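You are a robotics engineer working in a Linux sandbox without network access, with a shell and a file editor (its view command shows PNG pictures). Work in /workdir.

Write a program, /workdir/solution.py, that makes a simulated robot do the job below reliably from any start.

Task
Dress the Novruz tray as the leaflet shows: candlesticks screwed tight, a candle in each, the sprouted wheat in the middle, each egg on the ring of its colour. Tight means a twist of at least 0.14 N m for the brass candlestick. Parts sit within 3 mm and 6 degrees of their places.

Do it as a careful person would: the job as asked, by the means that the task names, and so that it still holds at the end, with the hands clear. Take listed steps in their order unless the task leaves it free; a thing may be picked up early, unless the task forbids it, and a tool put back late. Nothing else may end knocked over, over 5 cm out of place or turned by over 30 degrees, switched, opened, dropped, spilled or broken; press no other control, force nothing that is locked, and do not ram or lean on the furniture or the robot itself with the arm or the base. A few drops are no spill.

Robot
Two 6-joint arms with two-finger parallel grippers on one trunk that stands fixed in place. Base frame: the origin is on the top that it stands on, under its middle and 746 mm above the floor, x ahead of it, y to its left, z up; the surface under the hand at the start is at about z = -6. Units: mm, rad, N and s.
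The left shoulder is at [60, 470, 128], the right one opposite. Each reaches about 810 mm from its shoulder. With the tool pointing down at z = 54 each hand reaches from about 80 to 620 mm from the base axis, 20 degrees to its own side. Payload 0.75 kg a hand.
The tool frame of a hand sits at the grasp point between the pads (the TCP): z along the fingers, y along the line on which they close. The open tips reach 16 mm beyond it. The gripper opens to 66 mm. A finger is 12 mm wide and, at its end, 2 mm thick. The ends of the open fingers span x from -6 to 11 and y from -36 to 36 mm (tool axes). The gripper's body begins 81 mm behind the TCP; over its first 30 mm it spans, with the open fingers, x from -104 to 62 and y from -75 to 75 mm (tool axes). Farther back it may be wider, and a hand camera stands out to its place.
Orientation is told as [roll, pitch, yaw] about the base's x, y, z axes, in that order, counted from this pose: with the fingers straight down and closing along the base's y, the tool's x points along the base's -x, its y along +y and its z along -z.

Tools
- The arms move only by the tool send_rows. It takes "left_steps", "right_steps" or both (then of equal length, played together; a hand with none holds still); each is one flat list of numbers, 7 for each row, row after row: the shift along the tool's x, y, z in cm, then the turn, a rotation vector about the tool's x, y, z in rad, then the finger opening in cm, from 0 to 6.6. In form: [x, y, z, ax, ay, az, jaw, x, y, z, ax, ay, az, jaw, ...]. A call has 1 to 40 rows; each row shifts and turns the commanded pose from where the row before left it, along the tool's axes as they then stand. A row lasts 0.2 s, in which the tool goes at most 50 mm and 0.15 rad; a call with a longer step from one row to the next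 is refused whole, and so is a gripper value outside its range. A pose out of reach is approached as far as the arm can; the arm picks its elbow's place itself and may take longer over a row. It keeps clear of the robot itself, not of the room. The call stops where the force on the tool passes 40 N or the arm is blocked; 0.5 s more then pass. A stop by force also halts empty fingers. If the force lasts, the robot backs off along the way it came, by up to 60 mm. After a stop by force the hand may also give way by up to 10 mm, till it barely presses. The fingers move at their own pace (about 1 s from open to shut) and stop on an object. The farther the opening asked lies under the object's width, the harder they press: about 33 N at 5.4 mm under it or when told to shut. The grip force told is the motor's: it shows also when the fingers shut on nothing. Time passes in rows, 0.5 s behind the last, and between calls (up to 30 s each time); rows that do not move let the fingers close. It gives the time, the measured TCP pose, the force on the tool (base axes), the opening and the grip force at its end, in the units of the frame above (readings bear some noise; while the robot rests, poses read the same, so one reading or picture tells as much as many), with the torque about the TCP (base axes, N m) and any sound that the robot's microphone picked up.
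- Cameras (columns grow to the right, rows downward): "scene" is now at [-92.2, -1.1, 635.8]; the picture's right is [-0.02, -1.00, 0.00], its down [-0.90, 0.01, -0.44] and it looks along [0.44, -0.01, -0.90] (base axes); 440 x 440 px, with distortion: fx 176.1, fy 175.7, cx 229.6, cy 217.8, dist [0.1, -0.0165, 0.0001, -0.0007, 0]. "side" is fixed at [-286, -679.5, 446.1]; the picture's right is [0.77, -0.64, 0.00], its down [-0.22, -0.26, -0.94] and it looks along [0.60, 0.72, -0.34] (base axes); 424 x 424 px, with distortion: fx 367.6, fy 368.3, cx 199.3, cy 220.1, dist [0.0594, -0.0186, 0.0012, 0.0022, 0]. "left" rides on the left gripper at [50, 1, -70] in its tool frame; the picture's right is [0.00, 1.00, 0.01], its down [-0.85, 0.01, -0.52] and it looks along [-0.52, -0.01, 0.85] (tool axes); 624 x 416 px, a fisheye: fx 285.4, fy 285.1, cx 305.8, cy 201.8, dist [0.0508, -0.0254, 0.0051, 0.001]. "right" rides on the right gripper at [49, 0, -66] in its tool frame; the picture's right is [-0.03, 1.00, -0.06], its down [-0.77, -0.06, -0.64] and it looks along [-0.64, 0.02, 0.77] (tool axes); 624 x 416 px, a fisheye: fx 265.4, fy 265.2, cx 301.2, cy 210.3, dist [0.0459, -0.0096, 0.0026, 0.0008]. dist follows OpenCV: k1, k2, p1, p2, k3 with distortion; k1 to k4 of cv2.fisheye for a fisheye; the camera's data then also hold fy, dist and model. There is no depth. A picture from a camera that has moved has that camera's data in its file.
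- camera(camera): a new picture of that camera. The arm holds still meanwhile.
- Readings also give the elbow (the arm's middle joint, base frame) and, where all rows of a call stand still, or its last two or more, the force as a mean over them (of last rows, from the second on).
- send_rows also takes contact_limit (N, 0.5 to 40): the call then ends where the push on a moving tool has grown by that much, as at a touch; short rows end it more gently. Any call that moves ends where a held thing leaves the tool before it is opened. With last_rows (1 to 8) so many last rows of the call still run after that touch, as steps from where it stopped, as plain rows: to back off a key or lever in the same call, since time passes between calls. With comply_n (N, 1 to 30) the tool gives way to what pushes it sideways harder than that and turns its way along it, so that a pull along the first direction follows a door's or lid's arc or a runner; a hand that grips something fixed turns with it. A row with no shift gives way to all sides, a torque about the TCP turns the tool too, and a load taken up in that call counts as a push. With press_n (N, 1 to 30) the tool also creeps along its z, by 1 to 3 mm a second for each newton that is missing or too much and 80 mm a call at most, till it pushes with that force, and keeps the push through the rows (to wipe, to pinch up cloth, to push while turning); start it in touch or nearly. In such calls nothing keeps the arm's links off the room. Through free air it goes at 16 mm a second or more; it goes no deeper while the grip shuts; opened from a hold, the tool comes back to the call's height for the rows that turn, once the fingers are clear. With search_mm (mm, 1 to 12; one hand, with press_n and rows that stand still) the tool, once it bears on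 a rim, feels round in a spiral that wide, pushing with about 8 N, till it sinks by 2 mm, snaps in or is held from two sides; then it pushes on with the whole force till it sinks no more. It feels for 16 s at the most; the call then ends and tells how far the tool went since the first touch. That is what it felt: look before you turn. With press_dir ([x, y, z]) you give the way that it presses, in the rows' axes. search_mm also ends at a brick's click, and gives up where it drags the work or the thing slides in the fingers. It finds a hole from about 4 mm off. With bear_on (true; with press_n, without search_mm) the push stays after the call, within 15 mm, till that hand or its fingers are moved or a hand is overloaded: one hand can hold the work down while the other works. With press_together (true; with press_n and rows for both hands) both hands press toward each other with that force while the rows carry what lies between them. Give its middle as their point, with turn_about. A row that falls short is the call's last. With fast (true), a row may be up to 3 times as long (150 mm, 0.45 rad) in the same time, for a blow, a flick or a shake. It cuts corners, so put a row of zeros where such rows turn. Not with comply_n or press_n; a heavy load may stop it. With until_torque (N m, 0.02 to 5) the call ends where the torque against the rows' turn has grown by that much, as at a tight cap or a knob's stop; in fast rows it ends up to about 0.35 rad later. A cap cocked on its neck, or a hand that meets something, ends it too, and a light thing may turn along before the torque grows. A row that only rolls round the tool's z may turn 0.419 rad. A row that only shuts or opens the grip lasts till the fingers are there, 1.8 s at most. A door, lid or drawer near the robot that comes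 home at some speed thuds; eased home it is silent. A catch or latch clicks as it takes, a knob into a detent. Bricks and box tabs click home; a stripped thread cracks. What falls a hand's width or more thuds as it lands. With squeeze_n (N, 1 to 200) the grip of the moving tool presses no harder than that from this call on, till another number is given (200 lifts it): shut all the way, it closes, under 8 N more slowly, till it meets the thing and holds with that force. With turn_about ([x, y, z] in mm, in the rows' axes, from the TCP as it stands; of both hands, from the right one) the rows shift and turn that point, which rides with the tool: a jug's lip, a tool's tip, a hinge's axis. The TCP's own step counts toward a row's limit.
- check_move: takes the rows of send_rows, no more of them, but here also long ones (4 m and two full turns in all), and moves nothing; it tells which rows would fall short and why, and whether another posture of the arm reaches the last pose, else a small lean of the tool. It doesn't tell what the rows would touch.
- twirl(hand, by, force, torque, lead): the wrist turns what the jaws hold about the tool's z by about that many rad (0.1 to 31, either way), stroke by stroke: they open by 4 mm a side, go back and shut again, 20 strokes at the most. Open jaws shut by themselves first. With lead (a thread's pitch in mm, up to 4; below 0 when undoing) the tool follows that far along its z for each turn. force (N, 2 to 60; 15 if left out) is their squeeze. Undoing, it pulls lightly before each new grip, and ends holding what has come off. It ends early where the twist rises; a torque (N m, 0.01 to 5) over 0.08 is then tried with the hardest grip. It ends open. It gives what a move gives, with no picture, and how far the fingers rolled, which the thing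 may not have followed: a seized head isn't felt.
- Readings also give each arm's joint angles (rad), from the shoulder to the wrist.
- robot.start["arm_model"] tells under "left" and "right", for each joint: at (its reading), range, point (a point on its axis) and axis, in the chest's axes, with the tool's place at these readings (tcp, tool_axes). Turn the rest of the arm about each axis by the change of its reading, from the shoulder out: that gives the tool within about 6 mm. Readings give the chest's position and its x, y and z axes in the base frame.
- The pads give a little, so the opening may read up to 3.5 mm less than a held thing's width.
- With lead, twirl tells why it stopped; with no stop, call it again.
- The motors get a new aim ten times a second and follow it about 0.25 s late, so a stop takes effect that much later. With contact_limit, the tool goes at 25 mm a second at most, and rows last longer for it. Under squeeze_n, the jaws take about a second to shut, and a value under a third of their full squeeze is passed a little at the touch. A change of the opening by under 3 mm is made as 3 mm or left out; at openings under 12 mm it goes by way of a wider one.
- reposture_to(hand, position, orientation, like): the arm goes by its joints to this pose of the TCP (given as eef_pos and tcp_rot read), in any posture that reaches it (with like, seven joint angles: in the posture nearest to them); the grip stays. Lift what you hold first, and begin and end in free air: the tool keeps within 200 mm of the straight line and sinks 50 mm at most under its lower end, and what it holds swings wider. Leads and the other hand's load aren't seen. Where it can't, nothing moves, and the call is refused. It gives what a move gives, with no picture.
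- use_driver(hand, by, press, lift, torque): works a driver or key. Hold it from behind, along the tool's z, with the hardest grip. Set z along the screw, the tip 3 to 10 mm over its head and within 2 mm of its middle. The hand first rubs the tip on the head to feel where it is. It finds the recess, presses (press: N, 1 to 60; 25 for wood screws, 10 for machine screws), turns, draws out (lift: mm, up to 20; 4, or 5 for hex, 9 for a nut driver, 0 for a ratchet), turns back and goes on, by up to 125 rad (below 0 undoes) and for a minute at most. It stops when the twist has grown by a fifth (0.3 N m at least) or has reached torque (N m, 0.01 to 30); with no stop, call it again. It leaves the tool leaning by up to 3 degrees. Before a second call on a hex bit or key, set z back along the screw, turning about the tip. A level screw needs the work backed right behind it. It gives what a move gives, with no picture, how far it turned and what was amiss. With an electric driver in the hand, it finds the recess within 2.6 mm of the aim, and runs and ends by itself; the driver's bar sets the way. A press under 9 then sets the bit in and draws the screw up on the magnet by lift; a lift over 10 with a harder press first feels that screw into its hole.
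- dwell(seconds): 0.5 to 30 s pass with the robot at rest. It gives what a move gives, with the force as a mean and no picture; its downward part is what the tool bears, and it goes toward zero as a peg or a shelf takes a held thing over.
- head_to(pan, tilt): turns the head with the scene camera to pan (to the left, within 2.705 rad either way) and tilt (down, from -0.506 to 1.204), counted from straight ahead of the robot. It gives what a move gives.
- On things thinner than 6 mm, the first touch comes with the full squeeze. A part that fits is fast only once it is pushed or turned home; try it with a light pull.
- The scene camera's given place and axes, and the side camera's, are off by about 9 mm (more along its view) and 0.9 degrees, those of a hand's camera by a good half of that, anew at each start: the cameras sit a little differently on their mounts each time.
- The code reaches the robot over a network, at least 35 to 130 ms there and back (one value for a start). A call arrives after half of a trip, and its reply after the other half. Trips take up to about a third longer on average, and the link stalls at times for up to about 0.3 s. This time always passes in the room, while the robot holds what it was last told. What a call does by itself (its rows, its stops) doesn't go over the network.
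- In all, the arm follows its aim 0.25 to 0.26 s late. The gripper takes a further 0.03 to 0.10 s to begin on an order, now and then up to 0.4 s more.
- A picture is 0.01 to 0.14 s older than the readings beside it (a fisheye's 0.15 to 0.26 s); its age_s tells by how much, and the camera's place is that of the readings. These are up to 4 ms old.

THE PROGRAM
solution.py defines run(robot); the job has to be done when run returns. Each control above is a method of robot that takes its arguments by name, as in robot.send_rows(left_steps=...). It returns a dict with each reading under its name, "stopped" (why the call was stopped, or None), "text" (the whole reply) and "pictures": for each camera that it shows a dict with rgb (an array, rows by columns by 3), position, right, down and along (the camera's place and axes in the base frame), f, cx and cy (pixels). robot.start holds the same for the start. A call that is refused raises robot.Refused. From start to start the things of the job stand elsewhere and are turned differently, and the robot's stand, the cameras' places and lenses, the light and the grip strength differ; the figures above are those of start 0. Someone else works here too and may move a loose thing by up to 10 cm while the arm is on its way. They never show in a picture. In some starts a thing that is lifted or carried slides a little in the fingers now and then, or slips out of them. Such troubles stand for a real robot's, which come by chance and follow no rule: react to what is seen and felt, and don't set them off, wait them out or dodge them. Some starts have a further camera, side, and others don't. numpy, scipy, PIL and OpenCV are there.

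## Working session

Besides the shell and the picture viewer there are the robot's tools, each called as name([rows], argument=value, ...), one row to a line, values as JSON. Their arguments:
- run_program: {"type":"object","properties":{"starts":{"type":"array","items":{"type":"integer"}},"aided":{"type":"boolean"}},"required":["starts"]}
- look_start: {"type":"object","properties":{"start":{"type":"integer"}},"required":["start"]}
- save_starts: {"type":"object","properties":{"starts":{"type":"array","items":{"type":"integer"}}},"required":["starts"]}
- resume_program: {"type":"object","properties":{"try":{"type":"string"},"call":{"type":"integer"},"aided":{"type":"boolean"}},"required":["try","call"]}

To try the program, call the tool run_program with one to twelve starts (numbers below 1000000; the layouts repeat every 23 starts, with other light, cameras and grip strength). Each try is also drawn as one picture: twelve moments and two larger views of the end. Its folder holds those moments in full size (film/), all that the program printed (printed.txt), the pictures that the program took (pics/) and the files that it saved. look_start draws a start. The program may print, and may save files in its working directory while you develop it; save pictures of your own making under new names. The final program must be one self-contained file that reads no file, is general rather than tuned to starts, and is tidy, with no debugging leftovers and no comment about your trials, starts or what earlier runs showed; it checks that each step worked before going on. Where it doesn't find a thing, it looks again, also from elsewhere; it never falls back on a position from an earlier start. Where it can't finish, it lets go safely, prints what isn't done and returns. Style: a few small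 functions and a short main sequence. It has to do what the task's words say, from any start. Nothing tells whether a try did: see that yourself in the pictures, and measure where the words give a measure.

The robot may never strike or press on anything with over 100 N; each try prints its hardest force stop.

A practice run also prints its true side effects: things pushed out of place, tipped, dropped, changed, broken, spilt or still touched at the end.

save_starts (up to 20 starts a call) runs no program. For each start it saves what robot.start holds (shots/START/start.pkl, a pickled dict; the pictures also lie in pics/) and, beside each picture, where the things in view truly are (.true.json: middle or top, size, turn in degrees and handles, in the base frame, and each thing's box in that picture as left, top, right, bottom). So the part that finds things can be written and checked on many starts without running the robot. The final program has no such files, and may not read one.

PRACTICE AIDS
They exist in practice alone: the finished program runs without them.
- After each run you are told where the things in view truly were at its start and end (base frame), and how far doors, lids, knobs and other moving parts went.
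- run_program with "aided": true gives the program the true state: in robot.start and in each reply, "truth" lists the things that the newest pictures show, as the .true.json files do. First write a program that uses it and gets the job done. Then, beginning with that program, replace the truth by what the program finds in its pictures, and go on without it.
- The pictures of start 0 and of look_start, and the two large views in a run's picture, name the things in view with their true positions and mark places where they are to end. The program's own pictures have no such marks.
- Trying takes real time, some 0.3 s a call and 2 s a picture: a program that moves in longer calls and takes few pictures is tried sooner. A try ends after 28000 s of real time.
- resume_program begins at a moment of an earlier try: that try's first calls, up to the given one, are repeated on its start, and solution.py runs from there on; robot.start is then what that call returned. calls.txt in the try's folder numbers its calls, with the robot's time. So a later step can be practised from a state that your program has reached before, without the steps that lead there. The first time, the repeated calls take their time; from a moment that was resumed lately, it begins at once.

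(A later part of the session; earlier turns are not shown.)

View /workdir/v/scene.png

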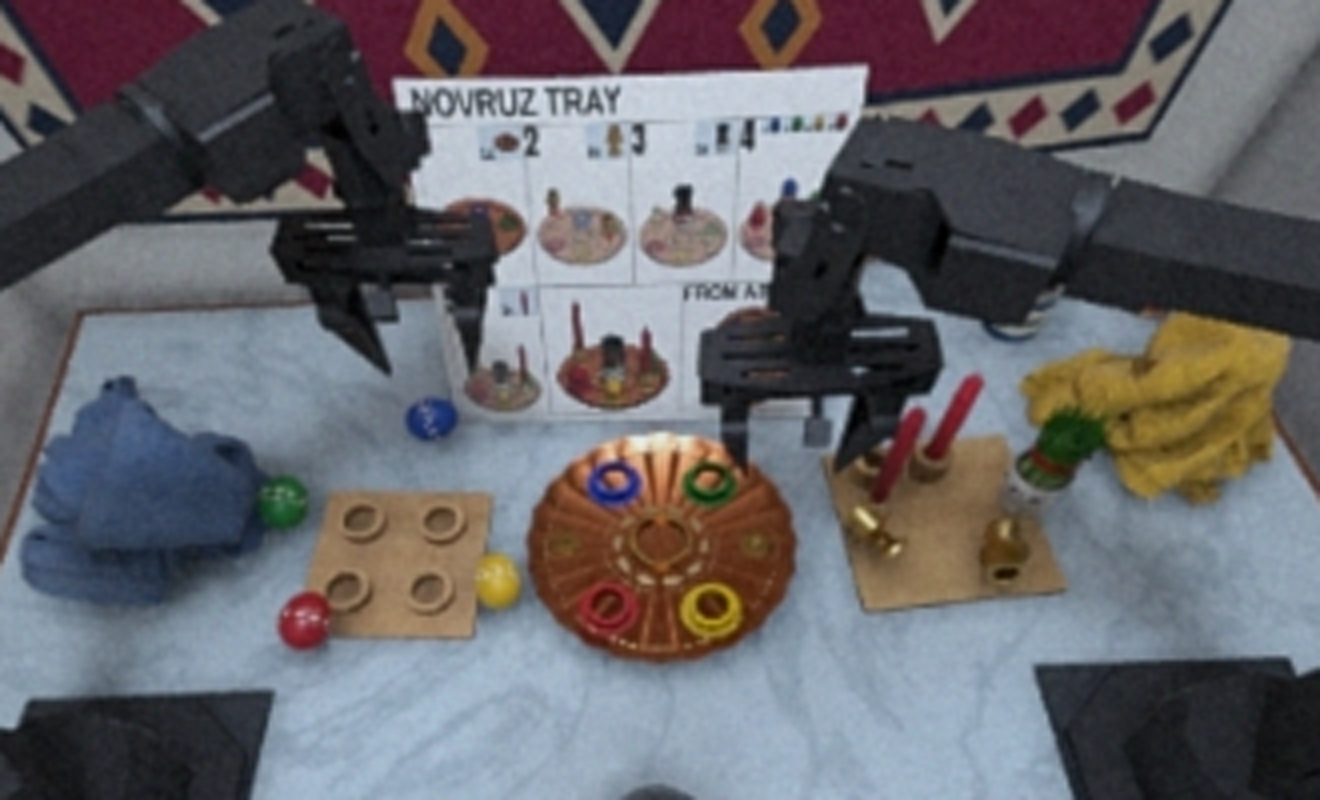

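View /workdir/v/right.png

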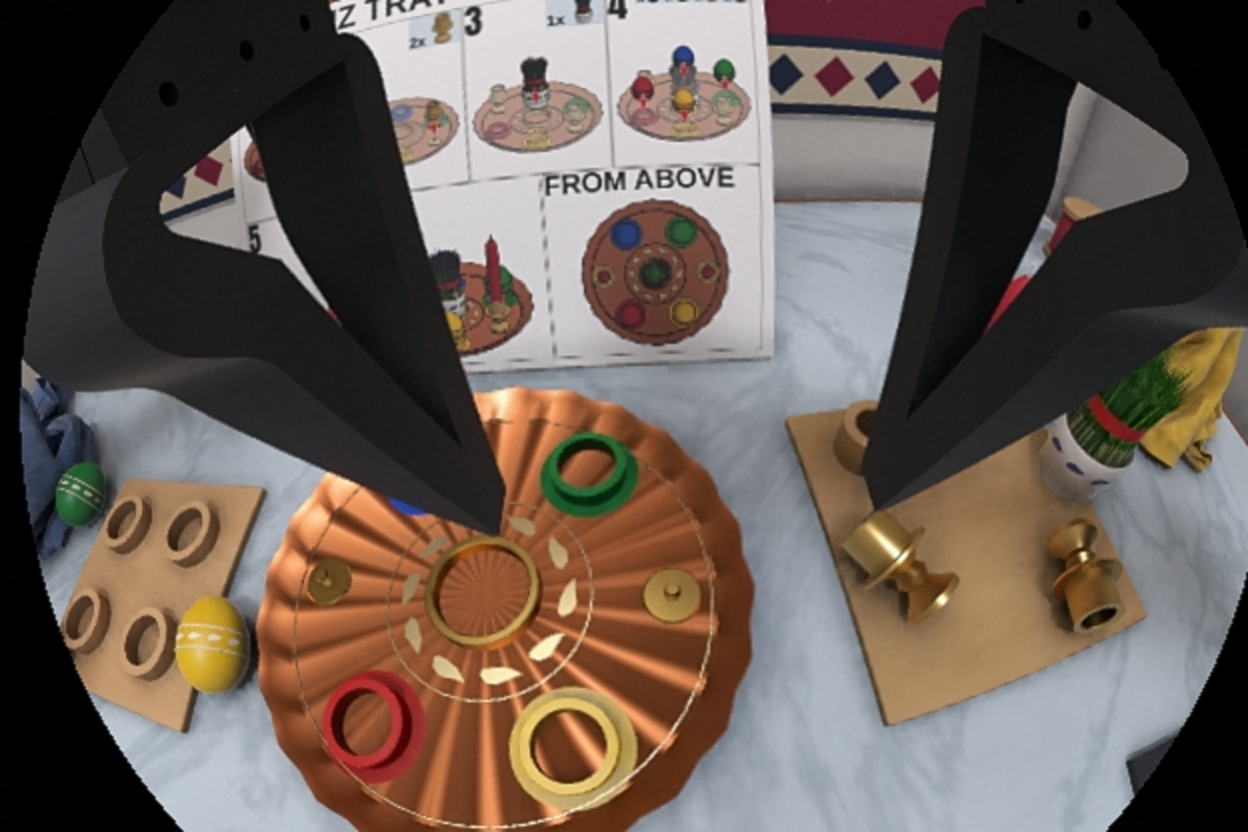

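```bash
cd /workdir; cat > dev/lay.py <<'E'
import json,glob,os,pickle,sys
for s in sorted(int(x) for x in os.listdir('shots')):
    if not os.path.exists(f'shots/{s}/start.pkl') or s<8: continue
    st=pickle.load(open(f'shots/{s}/start.pkl','rb'))
    o=f'--- {s} '
    for t in json.load(open(f'shots/{s}/pics/000_scene.true.json'))['things']:
        n=t['name']
        k={'copper':'TRAY','green':'g','blue':'b','yellow':'y','red':'r','pot':'POT','brass':'CS','leaflet':'LF'}.get(n.split()[0])
        if 'candle' in n.split() and 'board' not in n: k='cand'
        if k is None or 'size' not in t: continue
        o+=f" {k}({','.join(str(int(v)) for v in t['centre'])};{int(t['yaw'])},{t['tilt']})"
        if k=='TRAY': o+=str(int(t['size'][0]))
    print(o)
E
python3 dev/lay.py
python3 -c "
import cv2,numpy as np,os
ims=[]
for s in [1,2,3,4,5,6,7,8,9,11,12,13,14,15,16,17,18,19,20,21,22]:
    im=cv2.imread(f'shots/{s}/pics/000_scene.png')[90:330,20:420]; im=cv2.resize(im,None,fx=1.6,fy=1.6,interpolation=cv2.INTER_CUBIC); cv2.putText(im,str(s),(5,30),0,1,(0,255,255),2); ims.append(im)
ims+= [ims[0]*0]*3
for k in range(2):
    cv2.imwrite(f'v/m{k}.png',np.vstack([np.hstack(ims[k*12+i*3:k*12+i*3+3]) for i in range(4 if k==0 else 3)]))
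"
```

```text
--- 8  TRAY(236,-16,6;-83,0)271 g(185,316,26;-154,84) b(163,145,17;-143,101) y(243,237,26;-38,86) r(380,244,17;33,101) cand(348,-244,67;-74,0) cand(342,-303,67;155,0) POT(287,-379,54;-100,0) CS(291,-332,24;-76,81) CS(376,-146,16;-152,78) LF(512,84,129;-84,0)
--- 9  TRAY(316,18,9;159,0)284 g(233,476,21;-62,101) b(279,294,30;-86,93) y(562,333,21;143,85) r(416,213,30;-158,83) cand(383,-239,74;-164,0) cand(366,-300,74;-20,0) POT(208,-346,60;50,0) CS(320,-231,29;-13,81) CS(322,-374,29;-174,81) LF(608,84,131;-99,0)
--- 11  TRAY(300,12,3;-103,0)278 g(214,360,14;135,101) b(244,160,15;-55,101) y(486,283,14;-168,101) r(323,204,23;-2,84) cand(380,-215,66;93,0) cand(368,-252,66;55,0) POT(390,-341,52;-60,0) CS(424,-183,15;1,96) CS(318,-358,22;-38,80) LF(592,78,125;-93,0)
--- 12  TRAY(237,15,4;77,0)288 g(184,382,16;134,101) b(319,216,25;142,86) y(345,295,25;125,84) r(425,139,16;-36,101) cand(406,-211,69;-70,0) cand(405,-275,69;-50,0) POT(428,-340,55;-97,0) CS(293,-197,24;-110,81) CS(352,-283,24;93,81) LF(562,-66,126;-84,0)
--- 13  TRAY(234,-34,6;-178,0)284 g(146,357,17;19,101) b(297,120,17;101,85) y(343,368,26;141,85) r(397,224,26;91,85) cand(419,-173,70;145,0) cand(443,-232,70;120,0) POT(476,-280,56;103,0) CS(343,-206,25;-157,81) CS(384,-318,25;162,81) LF(602,64,128;-83,0)
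--- 14  TRAY(343,-53,9;-91,0)269 g(288,107,19;-146,101) b(375,347,19;88,101) y(342,276,37;30,0) r(364,136,20;-144,84) cand(426,-239,69;167,0) cand(437,-298,69;-106,0) POT(428,-355,56;-74,0) CS(204,-231,18;-143,81) CS(340,-357,27;-111,81) LF(592,47,131;-85,0)
--- 15  TRAY(266,1,8;-98,0)257 g(72,196,18;64,101) b(373,337,18;-151,101) y(203,389,18;68,101) r(384,152,19;144,85) cand(343,-244,66;-91,0) cand(369,-279,66;-14,0) POT(234,-366,54;120,0) CS(178,-200,18;102,81) CS(401,-225,18;-7,81) LF(503,61,131;-87,0)
--- 16  TRAY(292,99,7;-93,0)290 g(316,426,37;-22,0) b(250,262,19;-89,101) y(231,413,38;-128,0) r(430,398,18;20,101) cand(383,-121,72;-32,0) cand(385,-186,72;-56,0) POT(371,-275,58;-87,0) CS(233,-277,24;-155,65) CS(215,-91,24;159,65) LF(593,168,129;-86,0)
--- 17  TRAY(288,42,0;-92,0)250 g(253,410,11;179,84) b(208,293,10;126,101) y(432,338,10;62,101) r(353,267,26;-96,0) cand(348,-177,56;119,0) cand(342,-233,56;6,0) POT(283,-307,44;-160,0) CS(299,-178,17;-21,81) CS(162,-266,9;-159,78) LF(562,31,123;-87,0)
--- 18  TRAY(253,77,4;-101,0)286 g(229,337,26;175,78) b(225,454,16;121,101) y(419,424,16;4,101) r(379,288,24;35,101) cand(313,-141,69;28,0) cand(307,-205,69;-68,0) POT(188,-141,55;-157,0) CS(311,-74,15;106,81) CS(134,-264,21;162,65) LF(542,22,126;-89,0)
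--- 19  TRAY(323,72,4;-72,0)256 g(516,308,14;2,101) b(129,287,14;-3,101) y(298,430,15;123,116) r(338,220,14;-101,101) cand(398,-136,62;115,0) cand(406,-192,62;-105,0) POT(342,-385,19;4,95) CS(351,-184,21;-82,81) CS(238,-118,14;147,96) LF(574,2,127;-85,0)
--- 20  TRAY(343,-36,5;-172,0)277 g(199,270,16;-126,101) b(159,198,16;-137,101) y(391,305,25;11,85) r(463,207,17;-25,101) cand(419,-231,67;-120,0) cand(432,-291,67;-124,0) POT(317,-409,54;-2,0) CS(333,-314,24;144,81) CS(459,-358,24;74,81) LF(600,-1,127;-82,0)
--- 21  TRAY(293,57,9;-91,0)280 g(339,504,20;-123,101) b(133,220,20;-123,101) y(351,264,29;162,84) r(464,283,20;41,101) cand(396,-171,72;-54,0) cand(381,-231,72;-125,0) POT(363,-299,58;-103,0) CS(343,-141,28;-68,81) CS(224,-266,28;-74,81) LF(578,-57,131;-98,0)
--- 22  TRAY(240,-8,2;-109,0)264 g(362,155,13;-105,101) b(272,270,20;-7,101) y(222,424,13;104,101) r(170,160,13;-123,101) cand(335,-223,62;-178,0) cand(347,-281,62;6,0) POT(309,-466,20;11,90) CS(381,-319,20;101,81) CS(235,-346,20;101,81) LF(536,61,125;-95,0)
```

View /workdir/v/m0.png

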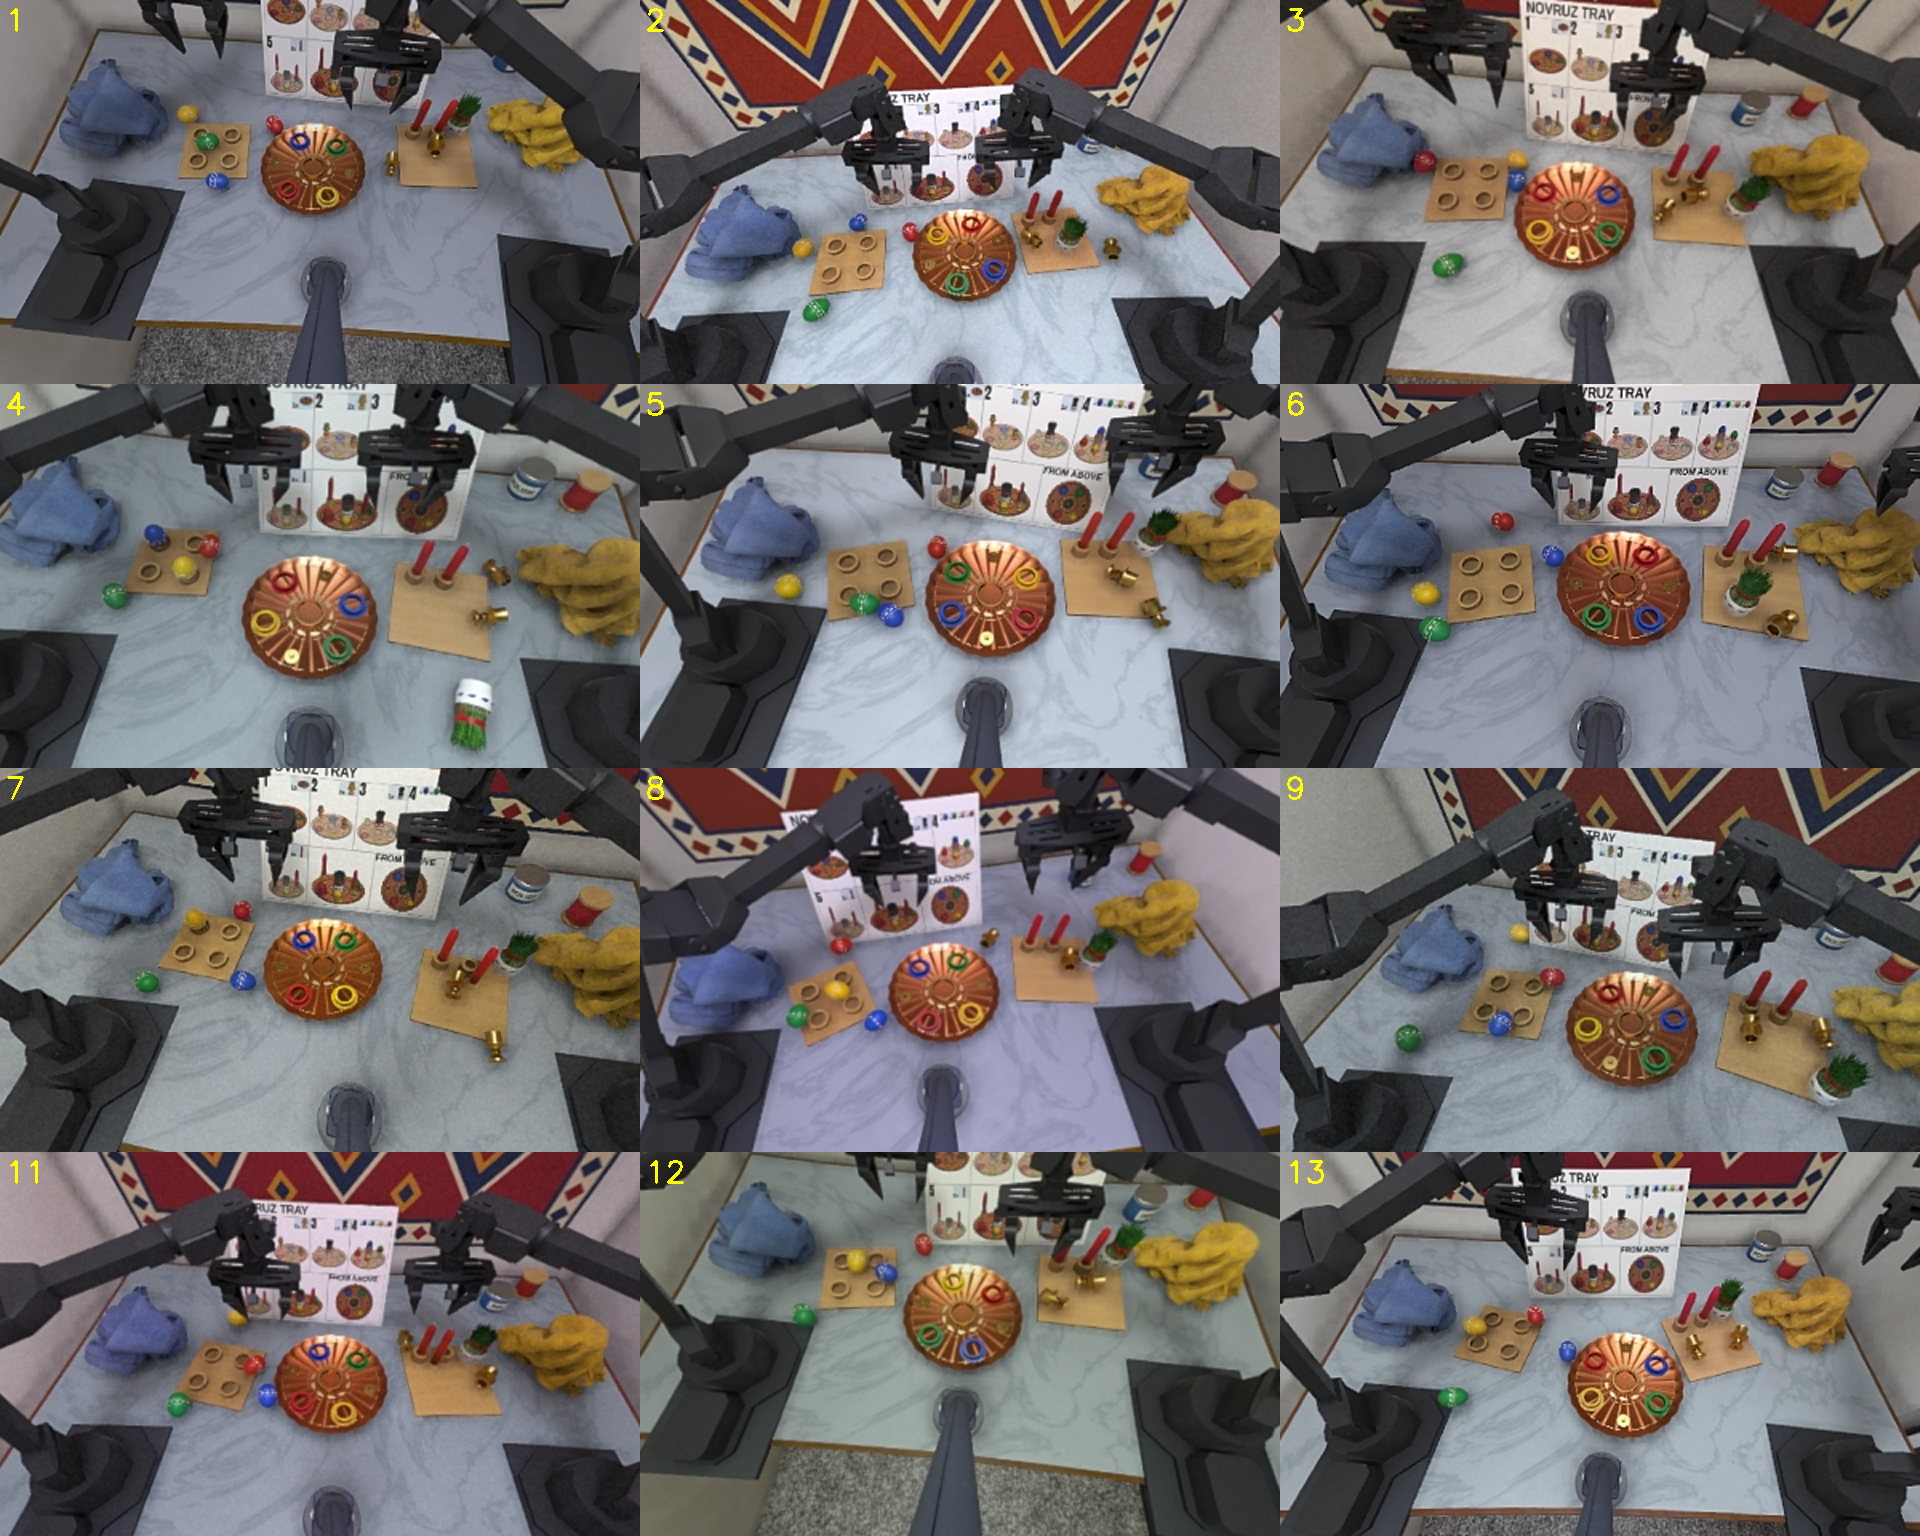

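View /workdir/v/m1.png

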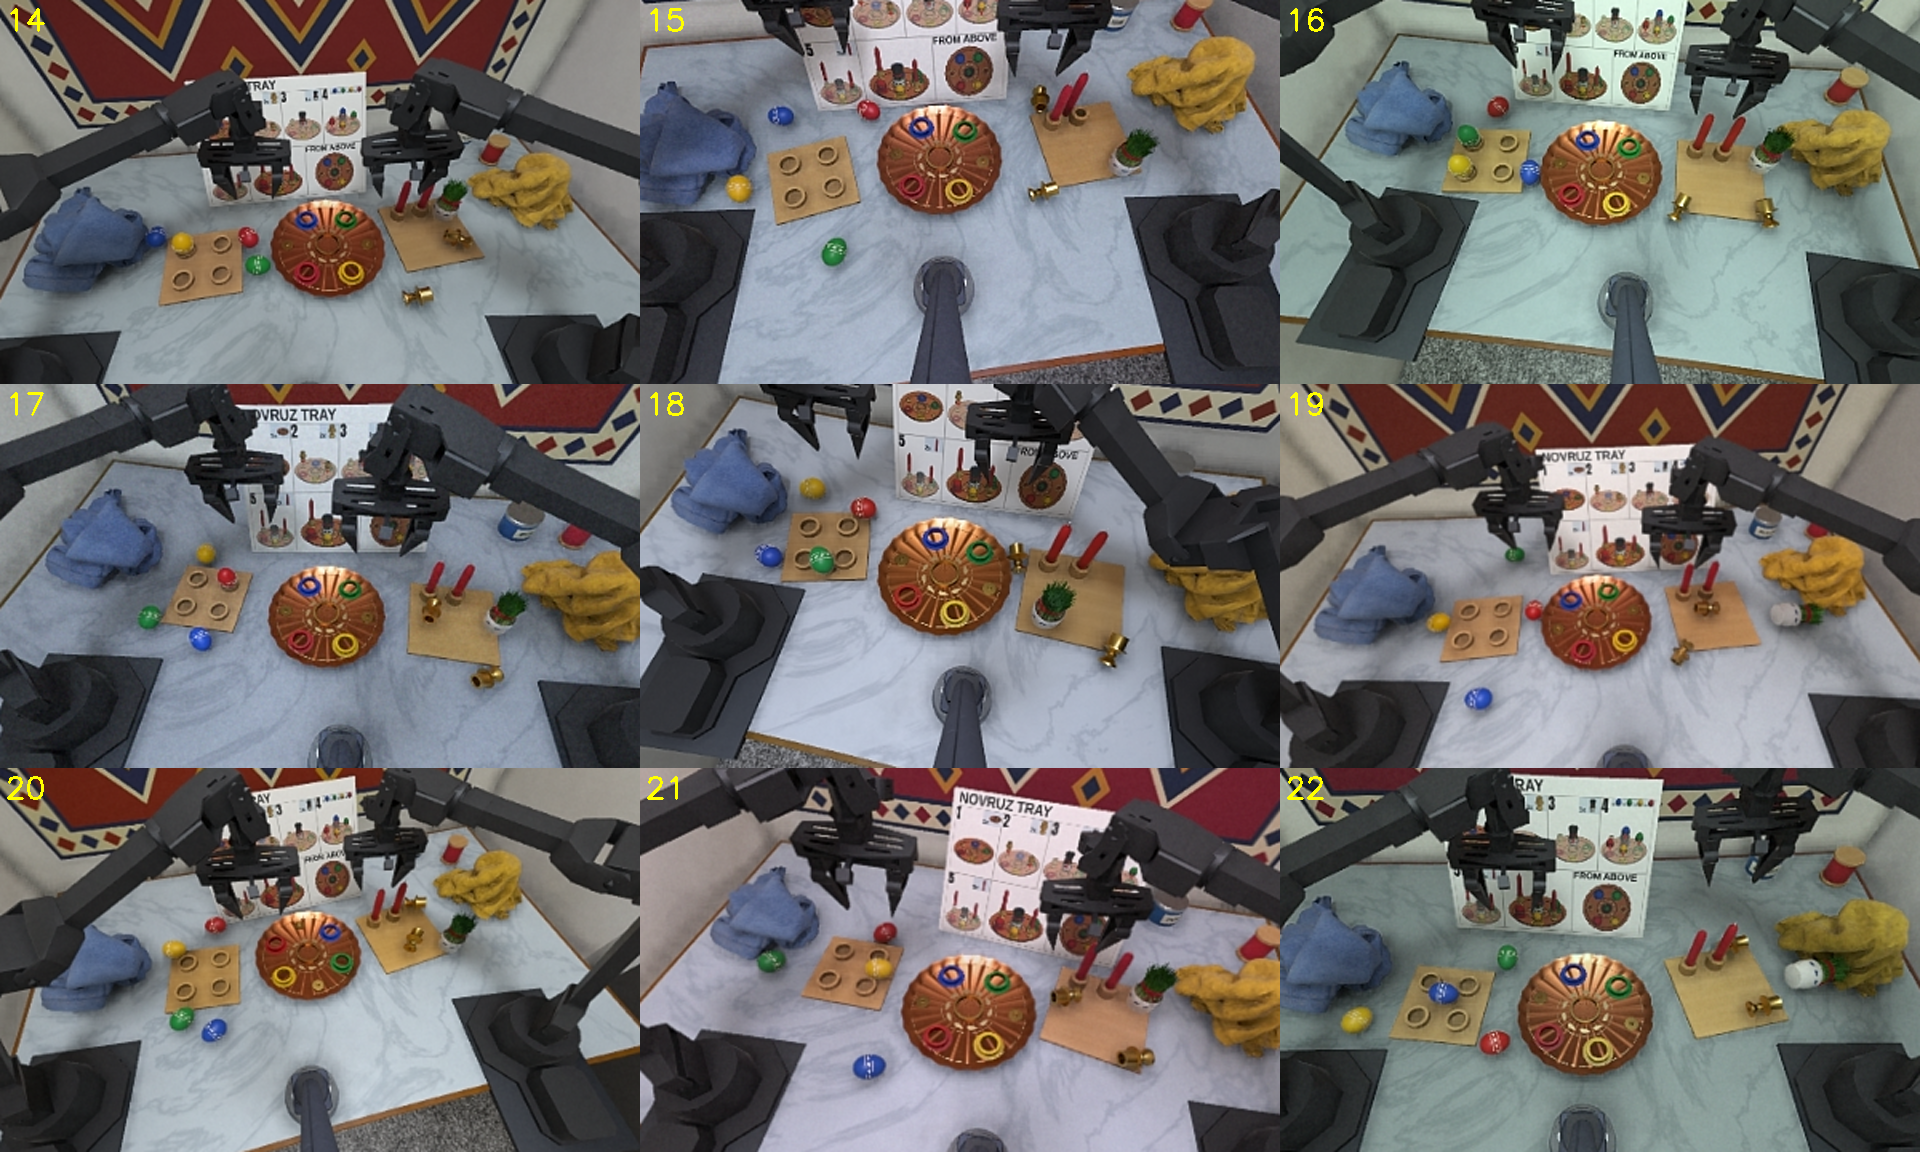

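```bash
cd /workdir; which gcc g++ cc clang; python3 --version; python3 -c "import matplotlib" ; cat > solution.py <<'E'
import numpy as np, time, os
def show(tag,r):
    print(tag, r['time'], r.get('right_eef_pos'), r.get('right_tcp_rot'), r.get('right_force'), r.get('right_finger_gap'), r['stopped'], list(r['pictures']))
def run(robot):
    print(os.getcwd(), os.cpu_count(), [a for a in dir(robot) if not a.startswith('_')])
    t=time.time()
    r=robot.send_rows(right_steps=[0,0,0,0,0,0,6.6]); show('zero',r); print(r['text']); print(list(r)); print(time.time()-t)
    r=robot.send_rows(right_steps=[0,0,0,0,0,0,6.6]); show('zero',r)
    r=robot.send_rows(right_steps=[0,0,-1,0,0,0,6.6]*5); show('up50',r)
    r=robot.send_rows(right_steps=[0,0,0,0,0,0,6.6]); show('zero',r)
    r=robot.send_rows(right_steps=[0,0,1,0,0,0,6.6]*5); show('down50',r)
    r=robot.send_rows(right_steps=[0,0,0,0,0,0,6.6]); show('zero',r)
    for i in range(8):
        r=robot.send_rows(right_steps=[0.1,0,0,0,0,0,6.6]); show('x+1',r)
    for i in range(10):
        r=robot.send_rows(right_steps=[-0.1,0,0,0,0,0,6.6]); show('x-1',r)
    for i in range(10):
        r=robot.send_rows(right_steps=[0,0,-0.2,0,0,0,6.6]); show('up2',r)
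    print(time.time()-t)
    r=robot.check_move(right_steps=[0,0,0,0,0.8,0,6.6, 0,0,0,0,0,3,6.6]); print(r)
    r=robot.reposture_to(hand='right',position=[250,-100,150],orientation=[0,0,0]); show('repost',r); print(r['text'])
    r=robot.send_rows(right_steps=[0,0,0,0,0,0,6.6]); show('zero',r)
    r=robot.reposture_to(hand='right',position=[380,0,170],orientation=[0,-0.9,0]); show('repost',r); print(r['text'])
    t=time.time()
    r=robot.camera(camera='right'); print(r['text'], list(r), time.time()-t)
    r=robot.dwell(seconds=1); print(r['text'])
    r=robot.head_to(pan=0,tilt=1.0); print(r['text'], list(r['pictures']))
E
```

```text
Python 3.13.15which: no gcc in (/usr/local/sbin:/usr/local/bin:/usr/sbin:/usr/bin:/sbin:/bin)
which: no g++ in (/usr/local/sbin:/usr/local/bin:/usr/sbin:/usr/bin:/sbin:/bin)
which: no cc in (/usr/local/sbin:/usr/local/bin:/usr/sbin:/usr/bin:/sbin:/bin)
which: no clang in (/usr/local/sbin:/usr/local/bin:/usr/sbin:/usr/bin:/sbin:/bin)
Traceback (most recent call last):
  File "<string>", line 1, in <module>
    import matplotlib
ModuleNotFoundError: No module named 'matplotlib'
```

run_program(starts=[0], aided=true)

```text
start 0: the program ran to its end; ended at 36 s after 41 calls; force stops 0; side effects: none; picture: runs/003_start0/film.png
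truly, at the start (base frame, mm): copper novruz tray middle [317.0, -15.0, 4.0], turned -93.0 degrees; green dyed egg middle [375.0, 382.0, 16.0], turned 86.0 degrees; blue dyed egg middle [486.0, 238.0, 16.0], turned -142.0 degrees; yellow dyed egg middle [271.0, 152.0, 16.0], turned -87.0 degrees; red dyed egg middle [228.0, 331.0, 24.0], turned -118.0 degrees; red novruz candle middle [366.0, -251.0, 68.0], turned -176.0 degrees; red novruz candle middle [400.0, -307.0, 68.0], turned 104.0 degrees; pot of sprouted wheat middle [359.0, -399.0, 54.0], turned 2.0 degrees; brass candlestick middle [308.0, -233.0, 23.0], turned -143.0 degrees; brass candlestick middle [278.0, -351.0, 23.0], turned -14.0 degrees; egg stand middle [309.0, 261.0, 4.0], turned -93.0 degrees; candle board middle [337.0, -307.0, 12.0], turned -85.0 degrees; leaflet middle [588.0, 3.0, 126.0], turned -91.0 degrees; blue jeans middle [380.0, 513.0, 28.0], its own corners (two of the hem, then the upper outer ends) [[546.0, 578.0, 17.0], [400.0, 615.0, 20.0], [293.0, 608.0, -4.0], [352.0, 514.0, 0.0]], the middle of its top edge [293.0, 524.0, -5.0], 24% lying open
truly, at the end (base frame, mm): copper novruz tray middle [317.0, -15.0, 4.0], turned -93.0 degrees; green dyed egg middle [375.0, 382.0, 16.0], turned 86.0 degrees; blue dyed egg middle [486.0, 238.0, 16.0], turned -142.0 degrees; yellow dyed egg middle [271.0, 152.0, 16.0], turned -87.0 degrees; red dyed egg middle [228.0, 331.0, 24.0], turned -118.0 degrees; red novruz candle middle [366.0, -251.0, 68.0], turned -176.0 degrees; red novruz candle middle [400.0, -307.0, 68.0], turned 104.0 degrees; pot of sprouted wheat middle [359.0, -399.0, 54.0], turned 2.0 degrees; brass candlestick middle [308.0, -233.0, 23.0], turned -143.0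 degrees; brass candlestick middle [278.0, -351.0, 23.0], turned -14.0 degrees; leaflet middle [588.0, 3.0, 126.0], turned -91.0 degrees; egg stand middle [309.0, 261.0, 4.0], turned -93.0 degrees; candle board middle [337.0, -307.0, 12.0], turned -85.0 degrees; blue jeans middle [380.0, 513.0, 28.0], its own corners (two of the hem, then the upper outer ends) [[546.0, 578.0, 17.0], [400.0, 615.0, 20.0], [293.0, 608.0, -4.0], [352.0, 514.0, 0.0]], the middle of its top edge [293.0, 524.0, -5.0], 24% lying open
1.0, -101.0, 147.2] [-0.005, 0.005, 0.002] [1.0, 1.0, 4.1] 65.9 None []
repost 33.4 [379.8, -5.6, 157.1] [-0.044, -0.874, 0.028] [-4.1, -12.8, -0.1] 65.9 None []
time: 33.4
left_eef_pos: [378.7, 175.7, 203.5]
left_tcp_rot: [0.016, 0.017, -0.002]
left_force: [-0.6, 0.4, -0.4]
left_wrist_torque: [0.04, -0.04, -0.05]
left_finger_gap: 65.9
left_gripper_force: 0.0
left_joint angles: [0.745, 0.274, 0.0, 1.288, 0.0, 1.604, 0.742]
left_elbow: [162.0, 376.0, 400.9]
right_eef_pos: [379.8, -5.6, 157.1]
right_tcp_rot: [-0.044, -0.874, 0.028]
right_force: [-4.1, -12.8, -0.1]
right_wrist_torque: [-0.1, 0.1, 0.0]
right_finger_gap: 65.9
right_gripper_force: 0.0
right_joint angles: [1.229, 0.541, 0.0, 1.264, -0.909, 1.183, 1.518]
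right_elbow: [129.1, -276.0, 354.0]
chest position: [-0.0, -0.0, 127.9]
chest axes: [[1.0, 0.0, 0.0], [0.0, 1.0, 0.0], [0.0, 0.0, 1.0]]
head pan, tilt: [-0.016, 1.114]
taken ['stopped', 'text', 'taken', 'truth', 'pictures'] 0.8649148941040039
time: 35.1
left_eef_pos: [378.7, 175.6, 203.5]
left_tcp_rot: [0.016, 0.017, -0.002]
left_force: [-0.5, 1.0, 0.1]
left_mean force: [-0.31, 0.39, -0.28]
left_wrist_torque: [0.04, 0.03, 0.0]
left_finger_gap: 65.9
left_gripper_force: 0.2
left_joint angles: [0.745, 0.274, 0.0, 1.288, 0.0, 1.604, 0.742]
left_elbow: [162.0, 376.0, 400.9]
right_eef_pos: [380.3, -4.9, 157.7]
right_tcp_rot: [-0.045, -0.883, 0.03]
right_force: [-3.5, -12.7, -0.5]
right_mean force: [-3.94, -13.11, -1.16]
right_wrist_torque: [-0.05, 0.13, 0.02]
right_finger_gap: 65.9
right_gripper_force: 0.1
right_joint angles: [1.23, 0.543, 0.0, 1.264, -0.918, 1.182, 1.524]
right_elbow: [129.1, -276.0, 354.0]
chest position: [-0.0, -0.0, 127.9]
chest axes: [[1.0, 0.0, 0.0], [0.0, 1.0, 0.0], [0.0, 0.0, 1.0]]
head pan, tilt: [-0.016, 1.114]
time: 36.3
left_eef_pos: [378.7, 175.6, 203.5]
left_tcp_rot: [0.016, 0.017, -0.002]
left_force: [-0.1, -0.4, 0.0]
left_wrist_torque: [0.06, 0.0, -0.02]
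left_finger_gap: 65.9
left_gripper_force: 0.0
left_joint angles: [0.745, 0.274, 0.0, 1.288, 0.0, 1.604, 0.742]
left_elbow: [162.0, 376.0, 400.9]
right_eef_pos: [380.3, -4.9, 157.7]
right_tcp_rot: [-0.045, -0.883, 0.03]
right_force: [-4.7, -14.1, -1.1]
right_wrist_torque: [0.0, 0.14, 0.01]
right_finger_gap: 65.9
right_gripper_force: 0.0
right_joint angles: [1.23, 0.543, 0.0, 1.264, -0.918, 1.182, 1.524]
right_elbow: [129.1, -276.0, 354.0]
chest position: [-0.0, -0.0, 127.9]
chest axes: [[1.0, 0.0, 0.0], [0.0, 1.0, 0.0], [0.0, 0.0, 1.0]]
head pan, tilt: [-0.002, 0.998] []
```

```bash
cd /workdir; ls -R runs/003_start0 | head -40; grep -v -E '^(left_|chest|head|right_)' runs/003_start0/printed.txt | cut -c1-900; head -5 runs/003_start0/calls.txt
```

```text
runs/003_start0:
calls.txt
film
film.png
pics
printed.txt
solution.py

runs/003_start0/film:
00_0s.png
01_6s.png
02_6s.png
03_11s.png
04_17s.png
05_17s.png
06_23s.png
07_23s.png
08_29s.png
09_35s.png
10_35s.png
11_36s.png

runs/003_start0/pics:
000_left.json
000_left.png
000_right.json
000_right.png
000_scene.json
000_scene.png
000_side.json
000_side.png
044_right.json
044_right.png
/workdir/runs/003_start0 2 ['Refused', 'start']
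zero 0.8 [262.4, -116.6, 204.0] [-0.021, 0.014, 0.009] [-2.9, -4.3, -1.8] 65.9 None []
time: 0.8
right joints allow a turn about the tool's z of: [1.92, -4.014]
['stopped', 'text', 'time', 'left_eef_pos', 'left_tcp_rot', 'left_force', 'left_mean force', 'left_wrist_torque', 'left_finger_gap', 'left_gripper_force', 'left_joint angles', 'left_elbow', 'right_eef_pos', 'right_tcp_rot', 'right_force', 'right_mean force', 'right_wrist_torque', 'right_finger_gap', 'right_gripper_force', 'right_joint angles', 'right_elbow', "right joints allow a turn about the tool's z of", 'chest position', 'chest axes', 'head pan, tilt', 'truth', 'pictures']
0.5992512702941895
zero 1.6 [262.4, -116.6, 204.0] [-0.021, 0.014, 0.009] [-1.8, -3.5, -2.6] 65.9 None []
up50 3.2 [262.1, -116.7, 253.0] [-0.023, 0.016, 0.009] [-6.0, -9.8, -5.2] 65.9 None []
zero 4.0 [262.2, -116.8, 253.9] [-0.023, 0.016, 0.009] [-5.6, -10.6, -7.2] 65.9 None []
down50 5.7 [263.7, -114.5, 203.5] [-0.023, 0.016, 0.009] [4.7, 9.0, 2.8] 65.9 None []
zero 6.5 [263.7, -114.5, 203.1] [-0.023, 0.016, 0.009] [4.4, 8.3, 3.8] 65.9 None []
x+1 7.3 [263.7, -114.5, 203.1] [-0.023, 0.016, 0.009] [5.0, 8.8, 3.6] 65.9 None []
x+1 8.1 [263.7, -114.6, 203.0] [-0.023, 0.016, 0.009] [5.4, 7.4, 3.3] 65.9 None []
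x+1 9.0 [263.4, -115.0, 201.8] [-0.026, 0.018, 0.007] [6.9, 9.1, 3.1] 65.9 None []
x+1 9.8 [262.0, -115.3, 200.6] [-0.03, 0.019, 0.007] [8.2, 10.9, 3.5] 65.9 None []
x+1 10.6 [260.6, -115.5, 200.9] [-0.028, 0.019, 0.009] [6.7, 11.5, 2.4] 65.9 None []
x+1 11.4 [260.5, -115.6, 200.2] [-0.03, 0.019, 0.009] [7.5, 9.9, 4.1] 65.9 None []
x+1 12.2 [259.2, -115.6, 200.7] [-0.03, 0.019, 0.009] [6.4, 9.9, 4.0] 65.9 None []
x+1 13.1 [257.6, -115.6, 201.4] [-0.028, 0.017, 0.009] [6.5, 10.2, 2.9] 65.9 None []
x-1 13.9 [257.6, -115.6, 201.4] [-0.028, 0.017, 0.009] [7.1, 10.7, 2.4] 65.9 None []
x-1 14.7 [257.6, -115.6, 201.4] [-0.028, 0.017, 0.009] [4.0, 7.1, 2.7] 65.9 None []
x-1 15.5 [257.8, -115.3, 201.4] [-0.026, 0.017, 0.009] [4.0, 7.2, 2.6] 65.9 None []
x-1 16.3 [257.7, -115.4, 201.4] [-0.028, 0.017, 0.009] [0.9, 2.2, -0.8] 65.9 None []
x-1 17.2 [257.6, -115.5, 201.4] [-0.028, 0.017, 0.009] [-0.5, 1.3, -2.2] 65.9 None []
x-1 18.0 [257.7, -116.0, 201.4] [-0.03, 0.019, 0.01] [-4.1, -5.1, -4.0] 65.9 None []
x-1 18.8 [259.1, -116.7, 201.4] [-0.03, 0.019, 0.01] [-2.2, -2.9, -2.2] 65.9 None []
x-1 19.6 [259.4, -116.4, 202.0] [-0.028, 0.017, 0.011] [-5.4, -7.1, -5.8] 65.9 None []
x-1 20.4 [262.0, -117.6, 202.1] [-0.028, 0.017, 0.009] [-4.1, -6.2, -4.6] 65.9 None []
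x-1 21.3 [262.4, -117.9, 202.1] [-0.028, 0.017, 0.009] [-5.1, -7.1, -3.9] 65.9 None []
up2 22.1 [262.6, -117.2, 204.7] [-0.024, 0.016, 0.009] [-5.8, -7.5, -4.3] 65.9 None []
up2 22.9 [262.6, -117.0, 206.8] [-0.024, 0.016, 0.009] [-5.6, -9.0, -4.6] 65.9 None []
up2 23.7 [262.5, -117.1, 209.6] [-0.024, 0.017, 0.009] [-5.8, -8.2, -4.8] 65.9 None []
up2 24.6 [262.4, -117.5, 210.9] [-0.026, 0.018, 0.009] [-5.6, -8.9, -4.6] 65.9 None []
up2 25.4 [262.5, -117.3, 212.6] [-0.026, 0.018, 0.009] [-5.8, -7.9, -4.6] 65.9 None []
up2 26.2 [262.5, -117.0, 214.9] [-0.024, 0.016, 0.009] [-5.6, -8.9, -4.8] 65.9 None []
up2 27.0 [262.7, -116.9, 217.0] [-0.024, 0.016, 0.009] [-6.1, -8.8, -5.8] 65.9 None []
up2 27.8 [262.8, -117.0, 219.6] [-0.024, 0.016, 0.009] [-6.5, -8.8, -5.4] 65.9 None []
up2 28.7 [262.8, -116.9, 221.6] [-0.024, 0.016, 0.009] [-6.5, -9.4, -5.2] 65.9 None []
up2 29.5 [262.8, -116.6, 224.1] [-0.022, 0.016, 0.009] [-5.7, -9.0, -5.9] 65.9 None []
24.461776733398438
{'stopped': None, 'text': 'right hand would fall short: row 2 (row 2: joint 6 at its end (1 is at the shoulder); short by 3.0 mm and 0.925 rad; another posture of the arm reaches the last pose)', 'right hand would fall short': 'row 2 (row 2: joint 6 at its end (1 is at the shoulder); short by 3.0 mm and 0.925 rad; another posture of the arm reaches the last pose)', 'truth': [{'name': 'copper novruz tray', 'centre': [317.0, -15.0, 4.0], 'size': [283.0, 283.0, 21.0], 'yaw': -93.0, 'tilt': 0, 'foot_top_z': [-6.0, 15.0]}, {'name': 'green dyed egg', 'centre': [375.0, 382.0, 16.0], 'size': [46.0, 46.0, 59.0], 'yaw': 86.0, 'tilt': 84, 'foot_top_z': [-15.0, 47.0]}, {'name': 'blue dyed egg', 'centre': [486.0, 238.0, 16.0], 'size': [46.0, 46.0, 59.0], 'yaw': -142.0, 'tilt': 84, 'foot_top_z': [-15.0, 47.0]}, {'name': 'yellow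 dyed egg', 'centre': [271.0, 152.0, 16.0], 'size': [46.0, 46.0, 59.0], 'ya
repost 30.7 [251.0, -101.4, 147.8] [-0.005, 0.005, 0.002] [1.6, 0.9, 3.6] 65.9 None []
time: 30.7
zero 31.5 [251.0, -101.0, 147.2] [-0.005, 0.005, 0.002] [1.0, 1.0, 4.1] 65.9 None []
repost 33.4 [379.8, -5.6, 157.1] [-0.044, -0.874, 0.028] [-4.1, -12.8, -0.1] 65.9 None []
time: 33.4
taken ['stopped', 'text', 'taken', 'truth', 'pictures'] 0.8649148941040039
time: 35.1
time: 36.3
1 0.8 s send_rows
2 1.6 s send_rows
3 3.2 s send_rows
4 4.0 s send_rows
5 5.7 s send_rows
```

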